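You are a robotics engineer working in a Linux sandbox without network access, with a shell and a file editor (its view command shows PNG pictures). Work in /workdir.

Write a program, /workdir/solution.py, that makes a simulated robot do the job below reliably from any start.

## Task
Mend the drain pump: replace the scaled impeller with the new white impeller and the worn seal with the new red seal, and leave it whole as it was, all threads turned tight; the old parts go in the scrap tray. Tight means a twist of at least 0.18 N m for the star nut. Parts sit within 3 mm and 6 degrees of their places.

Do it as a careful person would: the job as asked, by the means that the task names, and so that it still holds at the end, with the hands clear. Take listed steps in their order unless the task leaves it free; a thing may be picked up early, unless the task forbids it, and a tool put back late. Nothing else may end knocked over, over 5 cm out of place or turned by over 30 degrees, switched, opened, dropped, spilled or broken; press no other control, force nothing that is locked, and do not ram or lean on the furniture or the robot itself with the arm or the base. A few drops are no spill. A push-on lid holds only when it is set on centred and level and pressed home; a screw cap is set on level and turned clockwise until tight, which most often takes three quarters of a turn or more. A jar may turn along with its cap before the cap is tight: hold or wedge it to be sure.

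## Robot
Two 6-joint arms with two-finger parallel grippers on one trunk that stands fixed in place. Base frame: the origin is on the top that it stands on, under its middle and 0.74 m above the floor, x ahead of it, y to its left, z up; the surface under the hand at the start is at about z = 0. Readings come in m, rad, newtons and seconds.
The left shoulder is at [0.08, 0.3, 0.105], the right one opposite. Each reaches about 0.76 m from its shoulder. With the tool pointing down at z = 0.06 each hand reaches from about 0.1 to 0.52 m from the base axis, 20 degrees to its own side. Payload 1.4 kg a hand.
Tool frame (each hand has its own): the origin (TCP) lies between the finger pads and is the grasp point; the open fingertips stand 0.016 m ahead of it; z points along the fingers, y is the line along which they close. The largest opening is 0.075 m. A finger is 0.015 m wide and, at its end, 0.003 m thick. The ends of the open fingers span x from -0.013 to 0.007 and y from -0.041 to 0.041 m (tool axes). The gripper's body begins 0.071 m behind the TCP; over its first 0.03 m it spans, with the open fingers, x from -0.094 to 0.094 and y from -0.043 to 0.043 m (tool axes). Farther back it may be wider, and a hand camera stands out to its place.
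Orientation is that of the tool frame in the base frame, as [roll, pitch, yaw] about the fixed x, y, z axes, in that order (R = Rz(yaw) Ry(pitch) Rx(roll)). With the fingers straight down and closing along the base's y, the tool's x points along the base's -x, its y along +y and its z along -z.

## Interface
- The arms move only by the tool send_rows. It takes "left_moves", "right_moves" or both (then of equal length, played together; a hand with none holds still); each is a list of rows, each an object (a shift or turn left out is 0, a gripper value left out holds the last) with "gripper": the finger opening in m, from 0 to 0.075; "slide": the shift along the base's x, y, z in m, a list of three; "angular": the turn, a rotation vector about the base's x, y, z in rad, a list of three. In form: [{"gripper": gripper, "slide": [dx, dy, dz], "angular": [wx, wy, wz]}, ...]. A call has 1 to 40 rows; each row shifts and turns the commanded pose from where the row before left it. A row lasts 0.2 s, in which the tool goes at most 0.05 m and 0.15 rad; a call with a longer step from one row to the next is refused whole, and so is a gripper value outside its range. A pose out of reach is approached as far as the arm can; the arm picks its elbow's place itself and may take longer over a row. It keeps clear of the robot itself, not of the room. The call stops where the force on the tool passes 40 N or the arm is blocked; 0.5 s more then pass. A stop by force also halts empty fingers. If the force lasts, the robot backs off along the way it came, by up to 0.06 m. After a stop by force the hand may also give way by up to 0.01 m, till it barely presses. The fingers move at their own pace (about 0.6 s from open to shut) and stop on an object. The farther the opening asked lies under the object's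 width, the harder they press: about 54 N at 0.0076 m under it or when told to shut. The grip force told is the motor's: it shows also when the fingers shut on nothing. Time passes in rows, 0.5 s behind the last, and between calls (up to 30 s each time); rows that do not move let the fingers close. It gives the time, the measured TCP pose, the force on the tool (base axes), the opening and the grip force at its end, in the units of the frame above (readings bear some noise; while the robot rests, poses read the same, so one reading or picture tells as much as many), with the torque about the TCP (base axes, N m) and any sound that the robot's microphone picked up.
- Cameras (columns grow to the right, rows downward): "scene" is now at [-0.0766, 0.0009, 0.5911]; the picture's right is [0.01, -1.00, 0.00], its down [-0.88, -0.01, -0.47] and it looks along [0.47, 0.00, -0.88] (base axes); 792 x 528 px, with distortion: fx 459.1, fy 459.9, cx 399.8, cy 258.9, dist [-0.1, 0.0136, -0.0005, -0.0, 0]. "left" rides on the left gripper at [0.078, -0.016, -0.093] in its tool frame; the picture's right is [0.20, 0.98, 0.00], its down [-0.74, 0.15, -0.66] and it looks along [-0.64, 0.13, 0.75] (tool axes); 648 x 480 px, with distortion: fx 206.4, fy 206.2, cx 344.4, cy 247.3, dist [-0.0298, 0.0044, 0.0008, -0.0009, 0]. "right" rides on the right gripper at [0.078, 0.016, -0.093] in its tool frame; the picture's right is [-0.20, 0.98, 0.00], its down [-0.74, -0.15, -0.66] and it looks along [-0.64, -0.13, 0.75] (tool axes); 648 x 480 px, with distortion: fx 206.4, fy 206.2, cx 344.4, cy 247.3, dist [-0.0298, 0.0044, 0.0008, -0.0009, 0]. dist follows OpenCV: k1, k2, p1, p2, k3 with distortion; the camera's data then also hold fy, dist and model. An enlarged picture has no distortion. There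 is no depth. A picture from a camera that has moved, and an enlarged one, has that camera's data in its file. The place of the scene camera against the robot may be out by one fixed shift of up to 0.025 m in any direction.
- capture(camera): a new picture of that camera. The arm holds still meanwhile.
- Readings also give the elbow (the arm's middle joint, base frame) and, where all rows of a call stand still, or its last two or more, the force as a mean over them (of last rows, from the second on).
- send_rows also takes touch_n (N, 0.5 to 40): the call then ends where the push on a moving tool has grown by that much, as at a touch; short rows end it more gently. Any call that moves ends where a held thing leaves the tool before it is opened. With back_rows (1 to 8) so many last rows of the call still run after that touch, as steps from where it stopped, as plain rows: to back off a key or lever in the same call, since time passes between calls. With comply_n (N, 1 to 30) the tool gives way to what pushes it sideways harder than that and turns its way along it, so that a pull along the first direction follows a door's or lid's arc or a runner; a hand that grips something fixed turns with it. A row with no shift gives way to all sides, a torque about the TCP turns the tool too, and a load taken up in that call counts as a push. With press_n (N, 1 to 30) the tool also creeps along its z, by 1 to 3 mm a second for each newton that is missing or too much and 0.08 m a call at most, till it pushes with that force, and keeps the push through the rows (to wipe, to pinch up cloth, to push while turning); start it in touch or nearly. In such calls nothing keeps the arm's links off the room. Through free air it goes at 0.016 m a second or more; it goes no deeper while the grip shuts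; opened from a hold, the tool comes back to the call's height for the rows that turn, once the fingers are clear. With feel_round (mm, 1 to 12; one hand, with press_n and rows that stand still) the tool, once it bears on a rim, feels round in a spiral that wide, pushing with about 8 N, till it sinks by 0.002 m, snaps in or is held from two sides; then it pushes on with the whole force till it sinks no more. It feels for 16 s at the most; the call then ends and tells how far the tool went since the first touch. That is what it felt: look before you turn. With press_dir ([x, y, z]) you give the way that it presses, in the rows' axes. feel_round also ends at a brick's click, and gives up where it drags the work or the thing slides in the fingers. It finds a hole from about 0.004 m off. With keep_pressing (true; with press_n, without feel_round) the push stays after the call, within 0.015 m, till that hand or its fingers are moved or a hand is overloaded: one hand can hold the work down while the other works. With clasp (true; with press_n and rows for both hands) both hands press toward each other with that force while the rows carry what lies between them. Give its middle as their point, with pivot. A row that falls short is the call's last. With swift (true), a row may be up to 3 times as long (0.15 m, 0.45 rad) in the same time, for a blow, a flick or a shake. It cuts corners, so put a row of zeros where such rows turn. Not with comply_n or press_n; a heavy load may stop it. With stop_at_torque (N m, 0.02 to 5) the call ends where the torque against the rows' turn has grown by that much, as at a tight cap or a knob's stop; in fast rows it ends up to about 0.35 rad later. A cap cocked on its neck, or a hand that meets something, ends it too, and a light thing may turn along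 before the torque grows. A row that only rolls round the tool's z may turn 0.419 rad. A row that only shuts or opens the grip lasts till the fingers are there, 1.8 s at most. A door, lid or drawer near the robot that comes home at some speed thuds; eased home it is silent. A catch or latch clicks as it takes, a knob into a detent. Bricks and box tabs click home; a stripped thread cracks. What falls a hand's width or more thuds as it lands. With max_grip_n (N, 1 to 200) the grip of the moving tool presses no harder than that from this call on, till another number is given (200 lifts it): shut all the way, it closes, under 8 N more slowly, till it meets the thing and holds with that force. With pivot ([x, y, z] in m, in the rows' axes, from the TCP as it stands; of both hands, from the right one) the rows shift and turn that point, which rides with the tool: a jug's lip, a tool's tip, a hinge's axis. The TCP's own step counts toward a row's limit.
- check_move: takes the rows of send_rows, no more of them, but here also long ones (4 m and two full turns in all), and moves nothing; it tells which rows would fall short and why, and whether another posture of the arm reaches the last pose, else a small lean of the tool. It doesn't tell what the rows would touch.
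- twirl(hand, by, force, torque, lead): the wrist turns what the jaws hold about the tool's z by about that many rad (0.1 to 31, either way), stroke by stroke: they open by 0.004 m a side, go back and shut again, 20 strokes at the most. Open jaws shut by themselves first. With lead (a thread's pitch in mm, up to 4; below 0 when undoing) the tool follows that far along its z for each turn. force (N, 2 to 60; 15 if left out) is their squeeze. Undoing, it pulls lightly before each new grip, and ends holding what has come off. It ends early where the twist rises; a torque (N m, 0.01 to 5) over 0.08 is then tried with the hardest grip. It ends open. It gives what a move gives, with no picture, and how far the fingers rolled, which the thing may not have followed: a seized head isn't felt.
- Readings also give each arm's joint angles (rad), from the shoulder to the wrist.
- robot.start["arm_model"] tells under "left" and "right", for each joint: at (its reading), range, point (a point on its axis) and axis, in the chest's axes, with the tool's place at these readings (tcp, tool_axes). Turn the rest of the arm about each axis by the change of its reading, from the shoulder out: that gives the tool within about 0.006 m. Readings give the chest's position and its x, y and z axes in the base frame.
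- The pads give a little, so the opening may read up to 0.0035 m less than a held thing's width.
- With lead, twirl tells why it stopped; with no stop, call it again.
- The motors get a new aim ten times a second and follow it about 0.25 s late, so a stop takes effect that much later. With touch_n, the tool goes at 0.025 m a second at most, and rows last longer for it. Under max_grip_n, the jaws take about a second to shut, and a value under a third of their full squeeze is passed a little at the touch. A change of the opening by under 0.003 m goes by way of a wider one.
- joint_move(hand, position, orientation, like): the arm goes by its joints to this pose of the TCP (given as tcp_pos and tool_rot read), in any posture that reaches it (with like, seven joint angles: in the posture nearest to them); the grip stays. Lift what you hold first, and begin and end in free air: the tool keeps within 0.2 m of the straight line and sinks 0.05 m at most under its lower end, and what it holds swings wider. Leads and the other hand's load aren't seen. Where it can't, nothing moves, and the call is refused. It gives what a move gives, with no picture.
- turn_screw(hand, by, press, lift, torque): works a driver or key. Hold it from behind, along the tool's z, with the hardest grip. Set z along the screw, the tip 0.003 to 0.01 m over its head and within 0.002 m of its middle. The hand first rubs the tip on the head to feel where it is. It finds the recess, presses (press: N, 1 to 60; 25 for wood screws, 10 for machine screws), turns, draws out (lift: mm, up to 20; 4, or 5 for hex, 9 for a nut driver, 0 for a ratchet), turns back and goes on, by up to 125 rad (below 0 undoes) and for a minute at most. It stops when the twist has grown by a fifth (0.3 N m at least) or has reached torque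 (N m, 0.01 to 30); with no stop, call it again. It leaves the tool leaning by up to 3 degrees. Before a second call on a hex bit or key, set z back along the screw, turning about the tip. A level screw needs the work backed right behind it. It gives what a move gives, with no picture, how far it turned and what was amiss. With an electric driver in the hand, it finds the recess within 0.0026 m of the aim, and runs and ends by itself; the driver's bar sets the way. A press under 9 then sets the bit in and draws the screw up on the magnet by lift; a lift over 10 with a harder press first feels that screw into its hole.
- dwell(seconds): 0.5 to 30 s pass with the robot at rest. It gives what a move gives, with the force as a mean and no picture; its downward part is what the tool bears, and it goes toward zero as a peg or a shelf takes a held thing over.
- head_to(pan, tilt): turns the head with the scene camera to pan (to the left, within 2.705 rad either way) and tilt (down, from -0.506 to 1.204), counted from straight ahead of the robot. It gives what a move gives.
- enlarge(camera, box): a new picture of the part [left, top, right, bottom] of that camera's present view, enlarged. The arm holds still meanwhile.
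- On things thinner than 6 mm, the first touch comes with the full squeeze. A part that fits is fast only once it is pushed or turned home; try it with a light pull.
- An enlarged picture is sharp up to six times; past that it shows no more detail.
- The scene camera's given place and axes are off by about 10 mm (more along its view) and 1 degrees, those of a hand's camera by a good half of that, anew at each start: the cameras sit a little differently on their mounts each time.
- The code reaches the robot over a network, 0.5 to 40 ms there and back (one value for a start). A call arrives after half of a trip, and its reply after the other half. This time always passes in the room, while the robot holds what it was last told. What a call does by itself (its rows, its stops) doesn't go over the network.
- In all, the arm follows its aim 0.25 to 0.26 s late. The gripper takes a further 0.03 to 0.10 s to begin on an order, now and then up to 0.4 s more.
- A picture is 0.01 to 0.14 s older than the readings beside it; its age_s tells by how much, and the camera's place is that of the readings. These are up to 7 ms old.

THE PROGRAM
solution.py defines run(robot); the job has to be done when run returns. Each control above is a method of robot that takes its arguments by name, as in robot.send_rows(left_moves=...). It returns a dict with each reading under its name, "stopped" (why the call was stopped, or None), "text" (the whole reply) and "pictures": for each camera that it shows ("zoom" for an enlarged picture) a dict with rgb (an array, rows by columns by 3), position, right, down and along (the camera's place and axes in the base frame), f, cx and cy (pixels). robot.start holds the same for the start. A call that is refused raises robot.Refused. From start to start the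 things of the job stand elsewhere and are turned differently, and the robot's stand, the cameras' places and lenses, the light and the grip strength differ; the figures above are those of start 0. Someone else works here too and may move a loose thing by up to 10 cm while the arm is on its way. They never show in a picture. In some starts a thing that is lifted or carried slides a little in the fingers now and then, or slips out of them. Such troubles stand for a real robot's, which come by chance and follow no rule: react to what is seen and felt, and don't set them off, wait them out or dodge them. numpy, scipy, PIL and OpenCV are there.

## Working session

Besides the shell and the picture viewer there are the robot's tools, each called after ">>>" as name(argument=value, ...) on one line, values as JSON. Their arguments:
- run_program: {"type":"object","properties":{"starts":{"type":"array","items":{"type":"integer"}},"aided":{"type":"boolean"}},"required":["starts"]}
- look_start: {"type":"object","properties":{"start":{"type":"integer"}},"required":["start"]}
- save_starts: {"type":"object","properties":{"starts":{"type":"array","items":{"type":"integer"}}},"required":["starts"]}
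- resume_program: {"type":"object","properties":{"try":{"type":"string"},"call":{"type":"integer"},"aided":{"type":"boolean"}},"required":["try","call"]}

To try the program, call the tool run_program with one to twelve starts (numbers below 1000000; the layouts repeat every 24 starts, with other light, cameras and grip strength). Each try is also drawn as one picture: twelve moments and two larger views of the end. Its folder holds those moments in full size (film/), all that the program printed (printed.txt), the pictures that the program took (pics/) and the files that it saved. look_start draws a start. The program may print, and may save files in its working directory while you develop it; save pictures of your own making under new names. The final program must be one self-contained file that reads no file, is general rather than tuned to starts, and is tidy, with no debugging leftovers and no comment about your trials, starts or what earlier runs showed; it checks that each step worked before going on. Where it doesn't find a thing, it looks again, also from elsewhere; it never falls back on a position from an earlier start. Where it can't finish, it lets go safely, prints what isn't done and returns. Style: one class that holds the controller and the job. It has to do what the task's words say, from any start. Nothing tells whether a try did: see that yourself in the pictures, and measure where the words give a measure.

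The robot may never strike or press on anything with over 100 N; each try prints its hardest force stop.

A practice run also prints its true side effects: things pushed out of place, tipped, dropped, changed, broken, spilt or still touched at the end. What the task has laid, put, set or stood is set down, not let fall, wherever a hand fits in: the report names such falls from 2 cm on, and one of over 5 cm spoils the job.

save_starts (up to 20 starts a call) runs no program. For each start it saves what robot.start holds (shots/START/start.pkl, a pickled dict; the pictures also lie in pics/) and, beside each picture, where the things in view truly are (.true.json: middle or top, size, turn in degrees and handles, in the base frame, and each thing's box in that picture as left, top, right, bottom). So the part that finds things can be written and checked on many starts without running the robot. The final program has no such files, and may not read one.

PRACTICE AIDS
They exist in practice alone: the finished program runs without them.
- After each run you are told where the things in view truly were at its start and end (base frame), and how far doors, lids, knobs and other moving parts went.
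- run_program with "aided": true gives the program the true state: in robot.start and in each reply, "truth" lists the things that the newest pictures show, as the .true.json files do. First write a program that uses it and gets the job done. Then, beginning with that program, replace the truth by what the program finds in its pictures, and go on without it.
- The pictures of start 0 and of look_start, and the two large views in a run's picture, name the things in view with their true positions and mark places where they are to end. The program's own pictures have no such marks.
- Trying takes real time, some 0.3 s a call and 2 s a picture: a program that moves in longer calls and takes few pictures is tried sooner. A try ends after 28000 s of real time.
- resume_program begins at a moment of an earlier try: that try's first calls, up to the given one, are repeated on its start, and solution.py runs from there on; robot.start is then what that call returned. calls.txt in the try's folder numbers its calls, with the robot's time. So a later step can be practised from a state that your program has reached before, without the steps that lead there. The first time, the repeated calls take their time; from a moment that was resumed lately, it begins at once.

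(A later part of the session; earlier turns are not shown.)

```bash
cd /workdir; sed -n 1,400p src/e_job.py
```

```text
# ---------------------------------------------------------------- the job

HANDS = ("left", "right")
TRAVEL_HEIGHT = 185.0
GRIP_FORCE, FIRM_GRIP_FORCE = 25, 50
SNUG, TIGHT = 0.15, 0.35  # N m; a nut counts as tight from 0.18
STROKE = 2.0  # the wrist rolls this far to either side
EASY_ROLL = 0.4  # near the middle of its roll the wrist reaches highest
PITCH = 1.0
SWEEP = ((-1.7, 200), (-1.0, 220), (-0.6, 330), (-0.1, 200), (0.9, 200), (1.7, 200))  # bearings and radii
SURE = 0.6  # the share of a fallen part's edges that ends the hunt for it
CELL = 4.0
MAP_X, MAP_Y = np.arange(-100, 620, CELL), np.arange(-820, 820, CELL)


class PumpRepair:
    """Both arms' controller and the job. LookupError asks for another try at a step, RuntimeError ends the job."""

    def __init__(self, robot):
        self.robot = robot
        self.reading = dict(robot.start)
        self.lenses = {name: {k: v for k, v in picture.items() if k != "rgb"} | {"size": picture["rgb"].shape[1::-1]}
                       for name, picture in robot.start["pictures"].items()}
        self.arms = {hand: arm_from(robot.start, hand) for hand in HANDS}
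        self.command = {hand: self.reckoned(hand) for hand in HANDS}
        # What each arm's own reckoning is off by: six joint angles, then a shift.
        self.error = {hand: np.zeros(9) for hand in HANDS}
        self.doubt = {hand: np.diag([0.03] * 6 + [3.0] * 3) ** 2 for hand in HANDS}
        self.eye = {}
        self.table = {}
        self.scene_fix = np.eye(4)
        self.pump = None
        self.where = {}
        self.fitted = NUTS + ["clamp ring", "housing", "worn seal", "scaled impeller"]
        self.free = np.zeros((len(MAP_X), len(MAP_Y)), bool)
        self.tall = None
        self.hand = self.main = None
        self.held = self.grasp = self.hold = self.dropped = None
        self.fallen = set()
        self.tried = []

    # ------------------------------------------------------------ moving

    def reckoned(self, hand):
        rotation = Rotation.from_euler("xyz", self.reading[hand + "_tool_rot"]).as_matrix()
        return pose(np.array(self.reading[hand + "_tcp_pos"]) * 1e3, rotation)

    def to_true(self, hand, reckoned):
        arm, error = self.arms[hand], self.error[hand]
        return pose(error[6:]) @ forward(arm, joints_for(arm, reckoned)[0] + error[:6])[0]

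    def motor_angles(self, hand, tool):
        """What the joints read when the tool truly is at a pose, and whether there is such a posture."""
        error = self.error[hand]
        joints, found = joints_for(self.arms[hand], pose(-error[6:]) @ tool)
        return joints - error[:6], found

    def to_reckoned(self, hand, tool):
        return forward(self.arms[hand], self.motor_angles(hand, tool)[0])[0]

    def tool(self):
        return self.to_true(self.hand, self.reckoned(self.hand))

    def aim(self):
        return self.to_true(self.hand, self.command[self.hand])

    def width(self):
        return self.reading[self.hand + "_gripper_width"] * 1e3

    def lose(self, name, how):
        """Break off the step, with a part no longer where it was thought to be."""
        self.fitted = [other for other in self.fitted if other != name]
        self.dropped, self.held = name, None
        raise LookupError(f"the {name} {how}")

    def room(self, hand, tool):
        """The least angle left to any joint's limit; negative for a pose out of reach."""
        (joints, found), (low, high) = self.motor_angles(hand, tool), self.arms[hand]["range"].T
        return np.minimum(joints - low, high - joints).min() if found else -1.0

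    def rows(self, steps):
        """Rows for steps that are poses, or finger openings."""
        rows, last = [], self.command[self.hand]
        for step in steps:
            if np.isscalar(step):
                rows.append({"gripper": step / 1e3})
            else:
                step = self.to_reckoned(self.hand, step)
                rows.append({"slide": ((step[:3, 3] - last[:3, 3]) / 1e3).tolist(),
                             "angular": turn_of(step[:3, :3] @ last[:3, :3].T).tolist()})
                last = step
        return rows, last

    def play(self, steps, **options):
        """Run the steps; gives the reason if the robot stopped short."""
        hand = self.hand
        for first in range(0, len(steps), 40):
            rows, last = self.rows(steps[first:first + 40])
            reply = self.robot.send_rows(**{hand + "_moves": rows}, **options)
            self.reading.update(reply)
            short = reply["stopped"] or ("out of reach" in reply["text"] or "would meet" in reply["text"]) and "out of reach"
            self.command[hand] = self.reckoned(hand) if short else last
            if short:
                self.note("short", short, reply["text"].split("\n")[-1])  #D
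            if self.held and ("left the tool" in str(short) or self.width() < max(self.hold[WIDTH] - 7, 2)):
                self.where[self.held] = self.tool() @ self.grasp
                self.lose(self.held, "has slipped out of the fingers")
            if "left the tool" in str(short):
                raise LookupError("the fingers have slipped off")
            if short:
                return short
        return None

    def move(self, goal, length=8.0):
        stopped = self.play(between(self.aim(), goal, length) + [goal])
        if stopped:
            raise LookupError(f"the {self.hand} arm was stopped: {stopped}")

    def lag(self):
        """How far the hand stands above its command, as it does when something bears it."""
        return self.tool()[2, 3] - self.aim()[2, 3]

    def lower(self, depth):
        """Go down in short steps until something bears the hand, and leave a light pressure; tells whether it does."""
        heights = [self.tool()[2, 3]]
        for _ in range(int(depth // 3) + 3):
            self.play([raised(self.aim(), -3)])
            heights.append(self.tool()[2, 3])
            if len(heights) > 2 and heights[-3] - heights[-1] < 2 and self.lag() > 7.5:
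                self.play([raised(self.aim(), self.lag() - 5)])
                return True
        return False

    def squeeze(self, name, force=GRIP_FORCE):
        """Close the fingers on a part and make sure that it is between them."""
        self.play([0], max_grip_n=force)
        if abs(self.width() - self.hold[WIDTH]) > 3:
            raise LookupError(f"the fingers missed the {name}")

    def release(self, opening):
        self.held = None
        self.play([opening])

    def eased(self, hand, tool):
        """The pose, leaning and then shifted outward as far as the wrist needs to get there."""
        arm = self.arms[hand]
        for _ in range(12):
            excess = self.motor_angles(hand, tool)[0][3] - arm["range"][3, 1] + 0.04
            if excess < 0.005:
                break
            position, wrist = tool[:3, 3].copy(), wrist_of(arm, tool)
            outward = position[:2] - arm["points"][0, :2]
            if wrist[1] > -0.2 or np.linalg.norm(outward) > 210:
                wrist[1] -= min(0.8 * excess, 0.08)
            else:
                position[:2] += unit(outward) * 300 * excess
            tool = tool_at(arm, position, wrist)
        return tool

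    def rise(self, height, length=8.0):
        self.move(self.eased(self.hand, raised(self.aim(), height)), length)

    def route(self, hand, start, goal):
        """Straight up, across above everything and round the mast and the arm's foot, then straight down."""
        arm, foot = self.arms[hand], self.arms[hand]["points"][0, :2]
        tops = [raised(end, max(0, TRAVEL_HEIGHT - end[2, 3])) for end in (start, goal)]
        first, last = (np.r_[top[:3, 3], wrist_of(arm, top)] for top in tops)
        angles, bow, across = [bearing(arm, end) for end in (first, last)], np.zeros(6), []
        if np.ptp(angles) > 2.5:
            bow[:2] = foot + 150 * np.array([np.cos(np.mean(angles)), np.sin(np.mean(angles))]) - (first + last)[:2] / 2
        for t in np.linspace(0, 1, int(max(np.abs(last - first) / (25, 25, 25, 0.2, 0.2, 0.2))) + 2):
            point = first + t * (last - first) + bow * np.sin(np.pi * t)
            for centre, keep in ((np.zeros(2), 150), (foot, 210)):
                keep = min(keep, *(np.linalg.norm(end[:2] - centre) + 300 * u for end, u in ((first, t), (last, 1 - t))))
                point[:2] = centre + unit(point[:2] - centre) * max(keep, np.linalg.norm(point[:2] - centre))
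            across.append(tool_at(arm, point[:3], point[3:]))
        corners = between(start, tops[0], 22)[:-1] + across + across[-1:] + between(tops[1], goal, 22)
        corners = [start] + [self.eased(hand, corner) for corner in corners]
        return [step for pair in zip(corners, corners[1:]) for step in between(*pair, 38)]

    def travel(self, goal, opening=None):
        for _ in range(3):
            steps = self.route(self.hand, self.aim(), goal)
            if opening is not None:
                steps.insert(int(np.argmax([step[2, 3] > TRAVEL_HEIGHT - 1 for step in steps])) + 1, opening)
            stopped = self.play(steps + steps[-1:] * 2)
            if stopped != "out of reach":
                break
        if stopped:
            raise LookupError(f"the {self.hand} arm was stopped: {stopped}")
        if self.lag() > 10 and self.reading[self.hand + "_ft_force"][2] > 8:
            raise LookupError(f"the {self.hand} hand has come down on something")
        self.take_up_slack(0.7)

    def take_up_slack(self, share):
        """Follow the robot's own command, which shows in where the hand comes to rest in free air."""
        gap = twist_of(inverse(self.command[self.hand]) @ self.reckoned(self.hand))
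        if np.linalg.norm(gap[:3]) > 8 or np.linalg.norm(gap[3:]) > 0.06:
            self.note("slack", gap)  #D
            share = 1.0
        self.command[self.hand] = self.command[self.hand] @ twist(share * gap)

    def allowed(self, goal):
        """Whether the arm can go to a pose without meeting the robot itself."""
        steps = self.route(self.hand, self.aim(), goal)[::-3][::-1]
        reply = self.robot.check_move(**{self.hand + "_moves": self.rows(steps[-40:])[0]})
        self.note("allowed", reply["text"][:150]) if "short" in reply["text"] else None  #D
        return "fall short" not in reply["text"]

    def perch(self, hand, outward, radius=250.0, lean=0.25):
        """A pose above the table, at a bearing that is counted away from the other arm."""
        arm = self.arms[hand]
        angle = outward if hand == "left" else -outward
        position = arm["points"][0, :2] + radius * np.array([np.cos(angle), np.sin(angle)])
        return tool_at(arm, np.r_[position, TRAVEL_HEIGHT], (0, -lean, 0))

    def over(self, place, short, farthest=np.inf):
        """A perch from which the hand sees a place, short of it by so much."""
        arm, side = self.arms[self.hand], 1 if self.hand == "left" else -1
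        reach = np.linalg.norm(place[:2] - arm["points"][0, :2])
        return self.perch(self.hand, side * bearing(arm, place), np.clip(reach - short, 170, farthest), 0.15)

    def rest(self):
        self.travel(self.perch(self.hand, 1.0), 75)

    def use(self, hand):
        """Put the arm that worked last aside and get this one ready."""
        if self.hand not in (None, hand):
            self.rest()
        self.hand = hand
        if hand not in self.eye:
            self.calibrate()

    # ------------------------------------------------------------ seeing

    def picture(self, camera, window=None, tag=""):
        window = [0, 0, *self.lenses[camera]["size"]] if window is None else window
        self.robot.tag = tag  #D
        view = view_of(self.robot.enlarge(camera=camera, box=[int(edge) for edge in window])["pictures"]["zoom"])
        if camera not in self.table:
            self.table[camera] = table_tint(view["rgb"])
        view["name"], view["table"], view["fingers"] = camera, self.table[camera], []
        if camera == "scene":
            view["camera"] = view["camera"] @ self.scene_fix
        elif camera in self.eye:
            view["camera"] = self.tool() @ inverse(self.eye[camera])
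            view["fingers"] = [(finger_solids(self.width()), self.eye[camera])]
        return view

    def close_up(self, camera, points, tag=""):
        """An enlarged picture of the part of a camera's view that holds these points, given in its own frame."""
        lens = self.lenses[camera]
        size, points = np.array(lens["size"]), points[points[:, 2] > 20]
        if len(points) == 0:
            return self.picture(camera, None, tag)
        pixels = (points[:, :2] / points[:, 2:] * lens["f"] + (lens["cx"], lens["cy"])).clip(0, size)
        half = size * np.clip(((np.ptp(pixels, axis=0) + 24) / size).max(), 0.22, 1) / 2
        middle = ((pixels.min(0) + pixels.max(0)) / 2).clip(half, size - half)
        return self.picture(camera, np.r_[middle - half, middle + half], tag)

    def look_at(self, points, tag=""):
        return self.close_up(self.hand, apply(self.eye[self.hand] @ inverse(self.tool()), points), tag)

    def hiders(self, view, but, camera=None):
        """All that may hide a thing in a picture, as solids with their poses in the camera's frame."""
        into = inverse(view["camera"] if camera is None else camera)
        names = self.fitted + ["scrap tray"] * (but in self.fallen)
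        others = [(PARTS[name][0]["solids"], into @ self.where[name]) for name in names if name != but]
        if but != "pump":
            others.append((PUMP["solids"], into @ self.pump))
        if self.held not in (None, but) and view["fingers"]:
            others.append((PARTS[self.held][0]["solids"], self.eye[self.hand] @ self.grasp))
        return others + view["fingers"]

    def calibrate(self):
        """Find where the hand's camera truly sits, by the fingers, and how far the arm is off, by the pump."""
        hand, arm = self.hand, self.arms[self.hand]
        toward = bearing(arm, self.pump[:3, 3]) * (1 if hand == "left" else -1)
        for outward in (toward + 0.7, toward + 1.2, 1.0, 0.0):
            self.travel(self.perch(hand, outward, 220, 0.2), 75)
            view = self.picture(hand, [170, 170, 540, 444], "finger")
            fingers, given = finger_shape(hand, self.width()), inverse(view["camera"]) @ self.reckoned(hand)
            edges = visible_edges(view, fingers, given, ())
            steps = np.arange(-15, 15.1, 1.5)
            shifts = np.stack(np.meshgrid(steps, steps, steps), -1).reshape(-1, 3)
            support = edge_support(view, project(view, apply(given, edges[:, None, :3] + shifts)),
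                                   drawn(view, edges, given)[1], 3.0)
            guesses = [given @ pose(shifts[k]) for k in np.argsort(-support)[:5]]
            eye, share, _ = best_fit(view, fingers, guesses, (), [10] * 3 + [0.005] * 3)
            self.note("eye", share, twist_of(inverse(given) @ eye))  #D
            if share > 0.75:
                break
        else:
            raise RuntimeError(f"the {hand} camera does not show its fingers")
        self.eye[hand] = eye
        sightings = 0
        for short, roll in ((30, 0.0), (-20, 0.9), (-20, -0.9), (60, 0.0), (0, 0.0)):
            self.travel(self.over(self.pump[:3, 3], short) @ upright((0, 0, 0), roll))
            view = self.picture(hand, tag="calib")
            if self.sight_pump(view, lost=sightings == 0):
                self.map_table(view)
                sightings += 1
            if sightings == 3:
                return
        raise RuntimeError(f"the {hand} camera does not find the pump")

    def sight_pump(self, view, lost=False):
        """Place the camera by the pump in its picture, and learn from that how far the arm is off."""
        hand, arm, error = self.hand, self.arms[self.hand], self.error[self.hand]
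        placed = inverse(view["camera"]) @ self.pump
        spread, share = [20] * 3 + [0.06] * 3, 0
        for span in (70,) if lost else (0, 30):
            others = self.hiders(view, "pump")
            tries = [(z, a) for z in (-10, 0, 10) for a in np.arange(-3, 4) * 0.04] if lost else [(0, 0)]
            guesses = [placed @ upright((0, 0, z), a) for z, a in tries]
            fit = best_fit(view, PUMP, slide(view, PUMP, guesses, others, span, 6) if span else guesses, others, spread)
            if fit[1] > 0:
                others = self.hiders(view, "pump", self.pump @ inverse(fit[0]))
                seen, share, covariance = refine(view, PUMP, fit[0], others, spread, reaches=(4, 3, 2, 2))
            if share > 0.7:
                break
        if share < 0.6:
            self.note("pump not seen", share)  #D
            return False
        view["camera"] = self.pump @ inverse(seen)
        self.doubt[hand] += np.diag([0.0015] * 6 + [0.5] * 3) ** 2
        joints, before = joints_for(arm, self.reckoned(hand))[0], error.copy()
        for _ in range(2):
            tool, points, axes = forward(arm, joints + error[:6])
            miss = twist_of(inverse(self.pump) @ view["camera"] @ self.eye[hand] @ inverse(pose(error[6:]) @ tool) @ self.pump)
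            self.note("pump q%.2f" % share, "miss", miss * [1, 1, 1, 57, 57, 57]) if _ == 0 else None  #D
            jacobian = np.c_[np.r_[np.cross(axes, self.pump[:3, 3] - points), np.eye(3)] @ self.pump[:3, :3],
                             np.r_[axes, np.zeros((3, 3))] @ self.pump[:3, :3]].T
            noise = covariance + np.diag([0.4] * 3 + [0.002] * 3) ** 2
            gain = self.doubt[hand] @ jacobian.T @ np.linalg.inv(jacobian @ self.doubt[hand] @ jacobian.T + noise)
            error[:] = before + gain @ (miss + jacobian @ (error - before))
        self.doubt[hand] -= gain @ jacobian @ self.doubt[hand]
        return True

    def look_at_pump(self, tag="pump"):
        """A picture of the pump and the fingers, with the camera placed by the pump."""
        points = np.vstack([apply(self.pump, PUMP["curves"][:, :3]), apply(self.tool(), around(32, 0, 8))])
        for view in (lambda: self.look_at(points, tag), lambda: self.picture(self.hand, tag=tag)):
            view = view()
            if self.sight_pump(view):
                return view
        raise LookupError("the pump is not in sight")

    def sight_part(self, view, name, expected, spread, span=0):
        """Fit a part near its expected pose; gives its pose and the share of its edges that were met."""
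        part, others = PARTS[name][0], self.hiders(view, name)
        placed, period = inverse(view["camera"]) @ expected, part["period"]
        spread = [spread[0]] * 2 + [spread[1]] + [spread[2]] * 2 + [1.0]
        guesses = [placed @ upright((0, 0, 0), a) for a in (np.arange(4) * period / 4 if 0 < period < 2 else [0])]
        if span:
            guesses += slide(view, part, [guess @ pose((0, 0, z)) for guess in guesses for z in (-5, 0, 5)], others, span, 4)
        fits = [best_fit(view, part, guesses, others, spread, placed)]
        if period and part is not TRAY and fits[0][1] > 0.2:
            turned = best_turn(view, part, fits[0][0], others, period / 2 if span or period < 2 else 0.3)
            placed = placed @ upright((0, 0, 0), yaw_of(inverse(placed) @ turned))
            fits.append(refine(view, part, turned, others, spread, placed))
        fit = max(fits, key=lambda fit: fit[1])
        if 0.2 < fit[1] < 0.75:
            guesses = slide(view, part, [fit[0] @ pose((0, 0, z)) for z in (-3, 0, 3)], others, 12, 3)
            fit = max(fit, best_fit(view, part, guesses, others, spread, placed), key=lambda fit: fit[1])
        return view["camera"] @ fit[0], fit[1]

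    def sight_held(self):
        """Measure how the part sits in the fingers."""
        view = self.close_up(self.hand, apply(self.eye[self.hand] @ self.grasp, self.extent(self.held)), "held")
        tool = self.tool()
        seen, share = self.sight_part(view, self.held, tool @ self.grasp, (1.5, 1.5, 0.015))
        for tilt in (0.0, 0.25, -0.25, 0.5, -0.5):
            if share < 0.7:
                swung = pose((0, 0, PINCH), turn([0, tilt, 0])) @ pose((0, 0, -PINCH))
                fit = self.sight_part(view, self.held, tool @ swung @ self.grasp, (6, 6, 0.15), 40)
                seen, share = fit if fit[1] > share + 0.1 else (seen, share)
        self.note("held q%.2f" % share, "moved", twist_of(inverse(self.grasp) @ inverse(tool) @ seen) * [1, 1, 1, 57, 57, 57])  #D
        if share > 0.5:
            self.grasp = inverse(tool) @ seen

    def held_over_pump(self):
        """Where the held part is, measured against the pump."""
        camera = self.look_at_pump("align")["camera"]
        self.sight_held()
        return camera @ self.eye[self.hand] @ self.grasp

    def sight_loose(self, name):
        """Measure closely a loose part that is about where it is thought to be; tells whether it is."""
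        view = self.look_at(apply(self.where[name], self.extent(name)), "pick")
        spread, enough = ((6, 6, 0.1), 0.5) if name in self.fallen else ((5, 4, 0.015), 0.45)
        seen, share = self.sight_part(view, name, self.where[name], spread, 24)
        self.note("standing q%.2f" % share, twist_of(inverse(self.where[name]) @ seen) * [1, 1, 1, 57, 57, 57], self.true(name) if name in self.fallen else "")  #D
        if share > enough:
            self.where[name] = settled(PARTS[name][0], seen)
        return share > enough

    def extent(self, name):
        """Points that span a part, with a margin."""
        return np.vstack([PARTS[name][0]["points"] + shift for shift in around(4, 0, 4)])
```

```bash
cd /workdir; sed -n 401,780p src/e_job.py
```

```text
    def spot(self, view, name, middle, half):
        """Look for an upright thing on the table by its colours and edges; gives how sure that is, and its pose."""
        part, found = PARTS[name][0], [(0.0, None)]
        levels = (SPARE_BLOCK_HEIGHT, 0.0) if name == "red seal" else (0.0,)
        spots = [spot for level in levels for spot in colour_spots(view, part, COLOUR_OF[name], level, middle, half, 8)]
        spots = sorted((spot for spot in spots if self.has_room(name, spot[1])), key=lambda spot: -spot[0])
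        for colours, where in spots[:4 * len(levels)]:
            if colours > 0.35:
                seen, share = self.sight_part(view, name, where, (15, 5, 0.02), 12)
                if self.has_room(name, seen):
                    found.append((colours * share, settled(part, seen, np.pi)))
        merit, where = max(found, key=lambda item: item[0])
        if merit and name in self.where and part["period"] > 2:
            where = nearest_turn(part, where, self.where[name])
        return merit, where

    def has_room(self, name, where):
        """Whether a thing could be at a place: neither in the table or the pump, nor where another is known to be."""
        part = PARTS[name][0]
        centre = apply(where, centre_of(part))
        if name in self.fallen:
            sunk = (apply(where, part["points"])[:, 2].min() < -12
                    or distance_to(apply(inverse(self.pump), [centre]), PUMP["solids"])[0] < -5)
        else:
            sunk = distance_to(apply(inverse(self.pump), [(*centre[:2], 6)]), PUMP["solids"])[0] < 0
        rivals = [other for other in self.where if PARTS[other][0] is part
                  or name == "worn seal" and other in ("clamp ring", "housing")]
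        return not sunk and all(np.linalg.norm(self.where[other][:2, 3] - centre[:2]) > 22 for other in rivals if other != name)

    def ground_in(self, view, name):
        """The map's cells, on the table, the pump's plate or the tray, and which of them a picture shows
        covered by something that is not accounted for."""
        cells = patch(MAP_X, MAP_Y, 0).reshape(*self.free.shape, 3)
        known, bare = (self.tall > 0) & (cells[..., 0] > -60), colour_at(view, colour_map(view, "table"), cells)
        for where, half, level, colour in ((self.pump @ pose((-5, 0, 0)), (82, 82), 12.5, "pale"),
                                           (self.where["scrap tray"], (79, 54), 4.5, "yellow")):
            inside = (np.abs(apply(inverse(where), cells)[..., :2]) < half).all(-1)
            cells[inside, 2], known[inside] = where[2, 3] + level, True
            bare[inside] = colour_at(view, colour_map(view, colour), cells[inside])
        into = inverse(view["camera"])
        points = apply(into, cells)
        known &= (points[..., 2] > 20) & (np.abs(project(view, points) / view["size"] - 0.5) < 0.495).all(-1)
        strange = known & (bare < 0.3)
        loose = [(PARTS[other][0]["solids"], into @ where) for other, where in self.where.items() if other != name]
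        for solids, placed in self.hiders(view, name) + loose + [(STAND_SOLIDS, into)]:
            lifted = apply(inverse(placed) @ into, cells[strange] + (0, 0, 3))
            strange[strange] = ~hidden(lifted, inverse(placed)[:3, 3], solids, -2)
        return cells, strange

    def suspects(self, view, name):
        """Where a picture shows something that may be a lost part, with the ground's level; the likeliest first."""
        cells, strange = self.ground_in(view, name)
        own = strange * (0.25 + colour_at(view, colour_map(view, COLOUR_OF[name]), cells))
        own[~self.free & (cells[..., 2] == 0)] *= 0.4
        size = (10 if name in NUTS else 19) / CELL
        density = cv2.GaussianBlur(own.astype(np.float32), (0, 0), size) * (3 if PARTS[name][0] is SEAL else 1)
        peaks = (density == cv2.dilate(density, np.ones((9, 9)))) & (density > 0.06)
        places, toward = cells[peaks], view["camera"][:3, 3] - cells[peaks]
        away = np.linalg.norm(places[:, :2] - self.where[name][:2, 3], axis=1)
        order = np.argsort(away / 120 - np.log(np.minimum(density[peaks], 0.5)))
        self.dens = density[peaks][order]  #D
        return [(places[k] + toward[k] * 14 / toward[k, 2], [places[k, 2]]) for k in order]

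    def inspect(self, name, place, levels):
        """Look closely, from two sides, for a part that lies anyhow near a place; gives how sure that is, and its pose."""
        part, views, found = PARTS[name][0], [], [(0.0, None)]
        half = 24 if part is NUT else 40
        self.use(min(HANDS, key=lambda hand: np.linalg.norm(self.arms[hand]["points"][0] - place) - 100 * (hand == self.hand)))
        for roll in (-0.8, 0.8):
            self.travel(self.over(place, 10, 260) @ upright((0, 0, 0), roll), 75)
            views.append(self.look_at(place + around(half + np.abs(part["points"][:, :2]).max() * 0.7, 0, 8), "fallen"))
        for first, second in (views, views[::-1]):
            for guess in any_pose(first, part, COLOUR_OF[name], place, levels, half):
                seen, share = self.sight_part(first, name, guess, (3, 3, 0.1))
                if share > 0.4 and self.has_room(name, seen):
                    seen, again = self.sight_part(second, name, seen, (3, 3, 0.05), 16)
                    collar = np.mean([collar_agreement(view, seen) for view in views]) if part is NUT else 1.0
                    found.append(((share * again) ** 0.5 * collar, seen))
        return max(found, key=lambda item: item[0])

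    def hunt(self, name):
        """Find a part that may lie anywhere and in any way."""
        self.fallen.add(name)
        last, best, tried = apply(self.where[name], centre_of(PARTS[name][0])), (0.45, None), np.zeros((1, 3))
        hints = [(np.r_[last[:2], 20], (0, 12))]
        if np.linalg.norm(last[:2] - self.pump[:2, 3]) < 160:
            hints.insert(0, (self.pump[:3, 3] + (0, 0, 80), (40, 52, 64, 76, 88)))
        for view in chain([self.picture(self.hand, tag="spot")], self.sweeps(last)):
            self.map_table(view)
            self.map_tall_things()
            new = [item for item in self.suspects(view, name) if np.linalg.norm(tried - item[0], axis=1).min() > 20]
            for place, levels in new[:1] + hints + new[1:2]:
                if best[0] < SURE:
                    tried = np.vstack([tried, place])
                    best = max(best, self.inspect(name, place, levels), key=lambda item: item[0])
                    self.note("inspect", name, place, levels, best[0], *(() if best[1] is None else (apply(best[1], centre_of(PARTS[name][0])), lean_of(best[1]) * 57.3)), self.true(name))  #D
            if best[0] >= SURE:
                break
            hints = []
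        if best[1] is None:
            raise RuntimeError(f"the {name} is nowhere to be seen")
        self.where[name] = settled(PARTS[name][0], best[1])

    def map_table(self, view):
        """Mark where a picture shows the bare table."""
        self.free |= colour_at(view, colour_map(view, "table"), patch(MAP_X, MAP_Y, 0).reshape(*self.free.shape, 3)) > 0.5

    def find_pump(self):
        """Place the scene camera by the arms' base plates, then find the pump in its picture."""
        view = self.picture("scene", tag="scene")
        given = inverse(view["camera"])
        guesses = slide(view, STAND, [given @ pose((0, 0, z)) for z in (-25, -12, 0, 12, 25)], (), 40, 3)
        placed, share, _ = best_fit(view, STAND, guesses, (), [20] * 3 + [0.02] * 3)
        self.note("stand", share, twist_of(view["camera"] @ placed))  #D
        view["camera"] = inverse(placed) if share > 0.5 else view["camera"]
        best, dark = (0.0, None), colour_map(view, "dark")
        for _, where in colour_spots(view, PUMP, "pale", 0, (200, 0), (250, 600), 8):
            placed = inverse(view["camera"]) @ where
            others = [(PARTS[name][0]["solids"], placed @ PARTS[name][1]) for name in self.fitted]
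            guesses = slide(view, PUMP, [placed @ pose((0, 0, z)) for z in (-20, 0, 20)], others, 8, 1)
            placed, share, _ = best_fit(view, PUMP, guesses, others, (30, 30, 10, 0.015, 0.015, 0.2), placed)
            heads = np.array([apply(view["camera"] @ placed @ PARTS[name][1], NUT["marks"]) for name in NUTS])
            best = max(best, (share * colour_at(view, dark, heads).mean(), placed), key=lambda item: item[0])
        if best[0] < 0.35:
            return None
        seen = view["camera"] @ best[1]
        self.pump = upright((*seen[:2, 3], 0), yaw_of(seen))
        self.note("pump", best[0], twist_of(seen) * [1, 1, 1, 57, 57, 57])  #D
        self.where = {name: self.pump @ PARTS[name][1] for name in self.fitted}
        view["camera"] = self.pump @ inverse(best[1])
        self.scene_fix = self.scene_fix @ given @ view["camera"]
        return view

    def sweeps(self, near):
        """Pictures of the whole table by the hands' cameras, from one place after another, the nearest first."""
        for hand in (self.hand, *(other for other in HANDS if other != self.hand)):
            perches = [self.perch(hand, *place) for place in SWEEP]
            for perch in sorted(perches, key=lambda perch: np.linalg.norm(perch[:3, 3] - near)):
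                self.use(hand)
                self.travel(perch, 75)
                yield self.picture(hand, tag="sweep")

    def search(self, names, views):
        """Find upright things anywhere on the table, taking no more pictures than needed beyond those given."""
        sure = dict.fromkeys(names, 0.0)
        for view in chain(views, self.sweeps(self.pump[:3, 3])):
            self.map_table(view)
            for name in names:
                if sure[name] < 0.55:
                    merit, where = self.spot(view, name, (200, 0), (280, 720))
                    self.note("search", name, merit, None if where is None else where[:3, 3])  #D
                    if merit > max(sure[name], 0.3):
                        sure[name], self.where[name] = merit, where
            if min(sure.values()) >= 0.55:
                return
        for name in names:
            if not sure[name]:
                raise RuntimeError(f"the {name} is nowhere to be seen")

    def survey(self):
        """Find the pump, the spares and the tray, and map the table round them."""
        for attempt, pan in enumerate((None, None, 0.5, -0.5)):
            if pan is not None:
                self.reading.update(self.robot.head_to(pan=pan, tilt=1.05))
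            first = self.find_pump()
            for self.hand in HANDS if attempt == 0 else ():
                self.rest()
            if first is not None:
                break
        else:
            raise RuntimeError("the pump is nowhere to be seen")
        self.hand = None
        views = [first, self.picture("scene", tag="scene")]
        self.main = min(HANDS, key=lambda hand: np.linalg.norm(self.arms[hand]["points"][0] - self.pump[:3, 3]))
        self.use(self.main)
        for outward in (0.0, 0.9):
            self.travel(self.perch(self.main, outward, 200))
            views.append(self.picture(self.main, tag="sweep"))
        for view in views:
            self.map_table(view)
        self.search(["white impeller", "red seal", "scrap tray"], views)
        self.map_tall_things()

    def map_tall_things(self):
        """Whatever is neither table nor a known low thing counts as tall; keeps signed distances from its border."""
        def disc(size):
            return cv2.getStructuringElement(cv2.MORPH_ELLIPSE, (size, size))

        cells = patch(MAP_X, MAP_Y, 0)
        low = (cells[:, 0] < -20) | (np.abs(cells[:, 0] - 50) < 70) & (np.abs(np.abs(cells[:, 1]) - 300) < 115)
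        for where, half in [(pose(), 75), (self.pump, 105), (self.where["scrap tray"], (100, 75)),
                            (self.where["red seal"], 40), (self.where["white impeller"], 30)]:
            low |= (np.abs(apply(inverse(where), cells)[:, :2]) < half).all(1)
        table = cv2.morphologyEx(self.free.astype(np.uint8), cv2.MORPH_OPEN, disc(11))
        rest = ((table == 0) & ~low.reshape(table.shape)).astype(np.uint8)
        tall = rest & cv2.dilate(cv2.morphologyEx(rest, cv2.MORPH_OPEN, disc(23)), disc(13))
        self.tall = CELL * (cv2.distanceTransform(1 - tall, cv2.DIST_L2, 5) - cv2.distanceTransform(tall, cv2.DIST_L2, 5))

    # ------------------------------------------------------------ planning

    def on_map(self, grid, points):
        return sample(grid, ((points[..., 1::-1] - (MAP_Y[0], MAP_X[0])) / CELL))[..., 0]

    def merit(self, hand, tool, name, hold, rise):
        """How good a tool pose is for handling a part: in reach up to rise above it, and clear of all else."""
        room = self.room(hand, tool)
        room = min(room, self.room(hand, raised(tool, rise))) if room > 0.05 else room
        if room < 0.05:
            return -np.inf
        gripper = gripper_points(hold[OPENING])
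        points = apply(tool, gripper)
        things = [(PARTS[other][0], where) for other, where in self.where.items() if other != name] + [(PUMP, self.pump)]
        gaps = [distance_to(apply(inverse(where), points), thing.get("bulk", thing["solids"])) for thing, where in things
                if np.linalg.norm(where[:2, 3] - tool[:2, 3]) < 230]
        gaps.append(np.where(gripper[:, 2] < -30, points[:, 2] - 4, 1e3))
        overlap = max(0, -np.min(gaps))
        if overlap > 4:
            return -np.inf
        outside = self.on_map(self.tall, points) - 8
        gaps += [distance_to(points, STAND_SOLIDS) - 10, np.maximum(outside, (points[:, 2] - 95 + 1.5 * outside) / 1.8)]
        gap = np.min(gaps, axis=0)
        crowding = np.log1p(np.exp((8 - gap.clip(-20)) / 4).sum())
        strain = 1.5 * abs(wrist_of(self.arms[hand], tool)[2]) + 20 * max(0, 0.15 - room)
        return 3 * min(gap.min(), 0) - 4 * crowding - 6 * overlap - strain

    def placings(self, hand, name, grasp, hold, goal, rise):
        """The ways to bring a part, held thus, to a goal: (merit, tool pose), best first."""
        part = PARTS[name][0]
        yaws = np.arange(0, 6.2, part["period"] if part["period"] > 2 and not tipped(self.where[name]) else 0.17)
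        tools = [goal @ upright((0, 0, 0), yaw) @ inverse(footing(part, grasp, hold)) for yaw in yaws]
        ways = [(self.merit(hand, tool, name, hold, rise) - 6 * (part is RING and k > 0), tool) for k, tool in enumerate(tools)
                if abs(wrist_of(self.arms[hand], tool)[2]) < 2.1]
        return sorted((way for way in ways if np.isfinite(way[0])), key=lambda way: -way[0])

    def rise_for(self, name, at_pump):
        return PARTS[name][0]["entry"] + 8 if at_pump else 30

    def grips(self, hand, name):
        """The ways in which a hand might take a part: (what speaks against it, hold, tool pose)."""
        part, where = PARTS[name][0], self.where[name]
        yaws = bearing(self.arms[hand], where[:3, 3]) + np.linspace(-2, 2, 25)
        tilts = () if tipped(where) else (0.0, 0.1, 0.2, 0.3, 0.4)
        usual = [(25 * tilt, part["holds"][0], usual_grip(part, where, yaw, tilt)) for tilt in tilts for yaw in yaws]
        return usual + righting_grips(name, where) if tipped(where) or name in self.fallen else usual

    def fit_to_go_on(self, name, hold):
        """Whether a part that is taken at this hold need not be set down and taken anew."""
        return name in SCRAP or not tipped(self.where[name]) and hold == PARTS[name][0]["holds"][0]

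    def plan_grip(self, name, goal):
        """Choose the hand and the tool pose to take a part with; if it can be done, such that it then reaches goal."""
        part, where, options, onward = PARTS[name][0], self.where[name], [], {}
        detour = 40 if name in self.fallen else 150
        for hand in HANDS:
            for cost, hold, tool in self.grips(hand, name):
                grasp = inverse(tool) @ where
                merit = self.merit(hand, tool, name, hold, self.rise_for(name, name in self.fitted))
                if not np.isfinite(merit):
                    continue
                merit -= cost + 2 * (hand != self.hand)
                merit -= sum(12 for old in self.tried if np.abs(twist_of(inverse(old) @ tool) * [1, 1, 1, 40, 40, 40]).max() < 10)
                if not self.fit_to_go_on(name, hold):
                    merit -= detour
                elif goal is None or part is NUT:
                    merit -= detour * (hand != self.main or part is NUT and cost > 0)
                else:
                    key = hand, *np.round(grasp[:3, 0 if part["period"] > 2 else 2:], 1).flat
                    if key not in onward:
                        onward[key] = self.placings(hand, name, grasp, hold, goal, self.rise_for(name, name not in self.fitted))
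                    merit += onward[key][0][0] if onward[key] else -detour
                options.append((merit, hand, hold, tool))
        for merit, hand, hold, tool in sorted(options, key=lambda option: -option[0])[:60]:
            self.use(hand)
            if self.allowed(tool):
                self.note("plan", name, hand, "%.1f" % merit, wrist_of(self.arms[hand], tool), hold)  #D
                self.hold = hold
                return tool
        raise RuntimeError(f"the {name} is out of reach")

    def parking_places(self, name):
        """Free places on the table for the held part: (its pose there, tool pose), best first."""
        part, free = PARTS[name][0], self.free & (self.tall > 25)
        for other, where in self.where.items():
            if other != name and other not in self.fitted and "body" in PARTS[other][0]:
                body = apply(where, PARTS[other][0]["body"])[:, 1::-1]
                corners = cv2.convexHull(np.rint((body - (MAP_Y[0], MAP_X[0])) / CELL).astype(np.int32))
                free &= cv2.fillConvexPoly(np.zeros(free.shape, np.uint8), corners, 1) == 0
        space = CELL * cv2.distanceTransform(free.astype(np.uint8), cv2.DIST_L2, 5)
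        spots = patch(MAP_X[::3], MAP_Y[::3], 0)
        reach = np.array([np.linalg.norm(spots[:, :2] - self.arms[hand]["points"][0, :2], axis=1) for hand in (self.hand, self.main)])
        usable = (reach.min(0) > 170) & (reach.max(0) < 410) & (spots[:, 0] > 60)
        spots, reach = spots[usable], reach.max(0)[usable]
        options = []
        for yaw in np.arange(0, 6.2, 0.5) if part["period"] > 2 else [0.0]:
            gap = self.on_map(space, spots[:, None] + spun(part["body"], [yaw])).min(1)
            away = np.linalg.norm(spots - self.pump[:3, 3], axis=1)
            score = np.minimum(gap, 30) + 0.2 * np.minimum(gap, 45) - 0.03 * away - 0.04 * np.abs(reach - 280)
            score -= 0.4 * np.maximum(170 - np.linalg.norm(spots, axis=1), 0)
            options += [(score[k], spots[k], yaw) for k in np.argsort(-score)[:200] if gap[k] > 10]
        places, tried, ground = [], [], footing(part, self.grasp, self.hold)
        rest = settled(part, inverse(ground) @ self.grasp, 0.3)
        regrips = righting_grips(name, rest)[:3] if tipped(rest) else []
        for score, spot, yaw in sorted(options, key=lambda option: -option[0]):
            if len(places) < 12 and all(np.linalg.norm(spot - s) > 25 or abs(yaw - y) > 0.6 for s, y in tried):
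                tried.append((spot, yaw))
                ways = []
                for merit, tool in self.placings(self.hand, name, self.grasp, self.hold, upright(spot, yaw), 30):
                    again = [self.merit(self.hand, tool @ ground @ grip, name, hold, 30) for _, hold, grip in regrips]
                    ways.append((score + merit + max(-60, max(again, default=0)), tool @ ground, tool))
                places += sorted(ways, key=lambda way: -way[0])[:1]
        return [place[1:] for place in sorted(places, key=lambda place: -place[0])]

    # ------------------------------------------------------------ taking and putting

    def correct(self, have, want):
        """Move the hand by what lies between a measured pose and the wanted one."""
        goal, flip = want @ inverse(have) @ self.aim(), pose(rotation=DOWN)
        if lean_of(goal @ flip) > max(0.55, lean_of(self.aim() @ flip) + 0.1) or self.room(self.hand, goal) < -0.01:
            raise LookupError("the hand cannot get into place")
        self.move(goal)

    def take(self, name, goal=None):
        """Get a part into the fingers, wherever it is."""
        if self.dropped == name:
            self.find_dropped(name)
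        if name not in self.fitted:
            self.take_loose(name, goal)
        elif name in NUTS:
            self.unscrew(name)
        else:
            self.take_from_pump(name, goal)

    def take_to_fit(self, name):
        """Take a part in the usual way; one that has fallen awkwardly is first stood on its foot in the open."""
        for _ in range(6):
            self.take(name, self.pump @ PARTS[name][1])
            if self.fit_to_go_on(name, self.hold):
                return
            self.park()
        raise RuntimeError(f"the {name} cannot be stood up")

    def take_from_pump(self, name, goal):
        tool = self.plan_grip(name, goal)
        self.travel(raised(tool, 30), self.hold[OPENING])
        self.look_at_pump()
        self.move(tool)
        have = self.look_at_pump()["camera"] @ self.eye[self.hand]
        if np.linalg.norm(have[:3, 3] - tool[:3, 3]) > 2:
            self.correct(have, tool)
        try:
            self.squeeze(name)
        except LookupError:
            self.lose(name, "was not between the fingers")
        self.lift_off(name, self.rise_for(name, True))

    def lift_off(self, name, rise):
        """Raise the gripped part clear of where it sat and see that it has come along."""
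        self.held, self.grasp = name, inverse(self.tool()) @ self.where[name]
        if name in self.fitted:
            self.fitted.remove(name)
        self.rise(rise, 4)
        self.sight_held()
        self.tried = []

    def relocate(self, name):
        """Find a loose thing again from above; tells whether it is still about where it was."""
        part, old = PARTS[name][0], self.where[name]
        if name in self.fallen:
            found, leeway = self.sight_loose(name), (8, 0.15)
        else:
            merit, where = self.spot(self.picture(self.hand, tag="spot"), name, old[:2, 3], (140, 140))
            self.note("relocate", name, merit, None if where is None else where[:3, 3] - old[:3, 3], self.true(name))  #D
            found, leeway = merit >= 0.45, (20, 0.3)
            self.where[name] = where if found else old
        if not found:
            self.search([name], [self.picture("scene", tag="scene")]) if part is TRAY else self.hunt(name)
        shift, centre = shift_of(part, old, self.where[name]), apply(old, centre_of(part))
        moved = np.linalg.norm(apply(shift, centre) - centre), np.linalg.norm(turn_of(shift[:3, :3]))
        return found and np.less(moved, leeway).all() and tipped(old) == tipped(self.where[name])
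```

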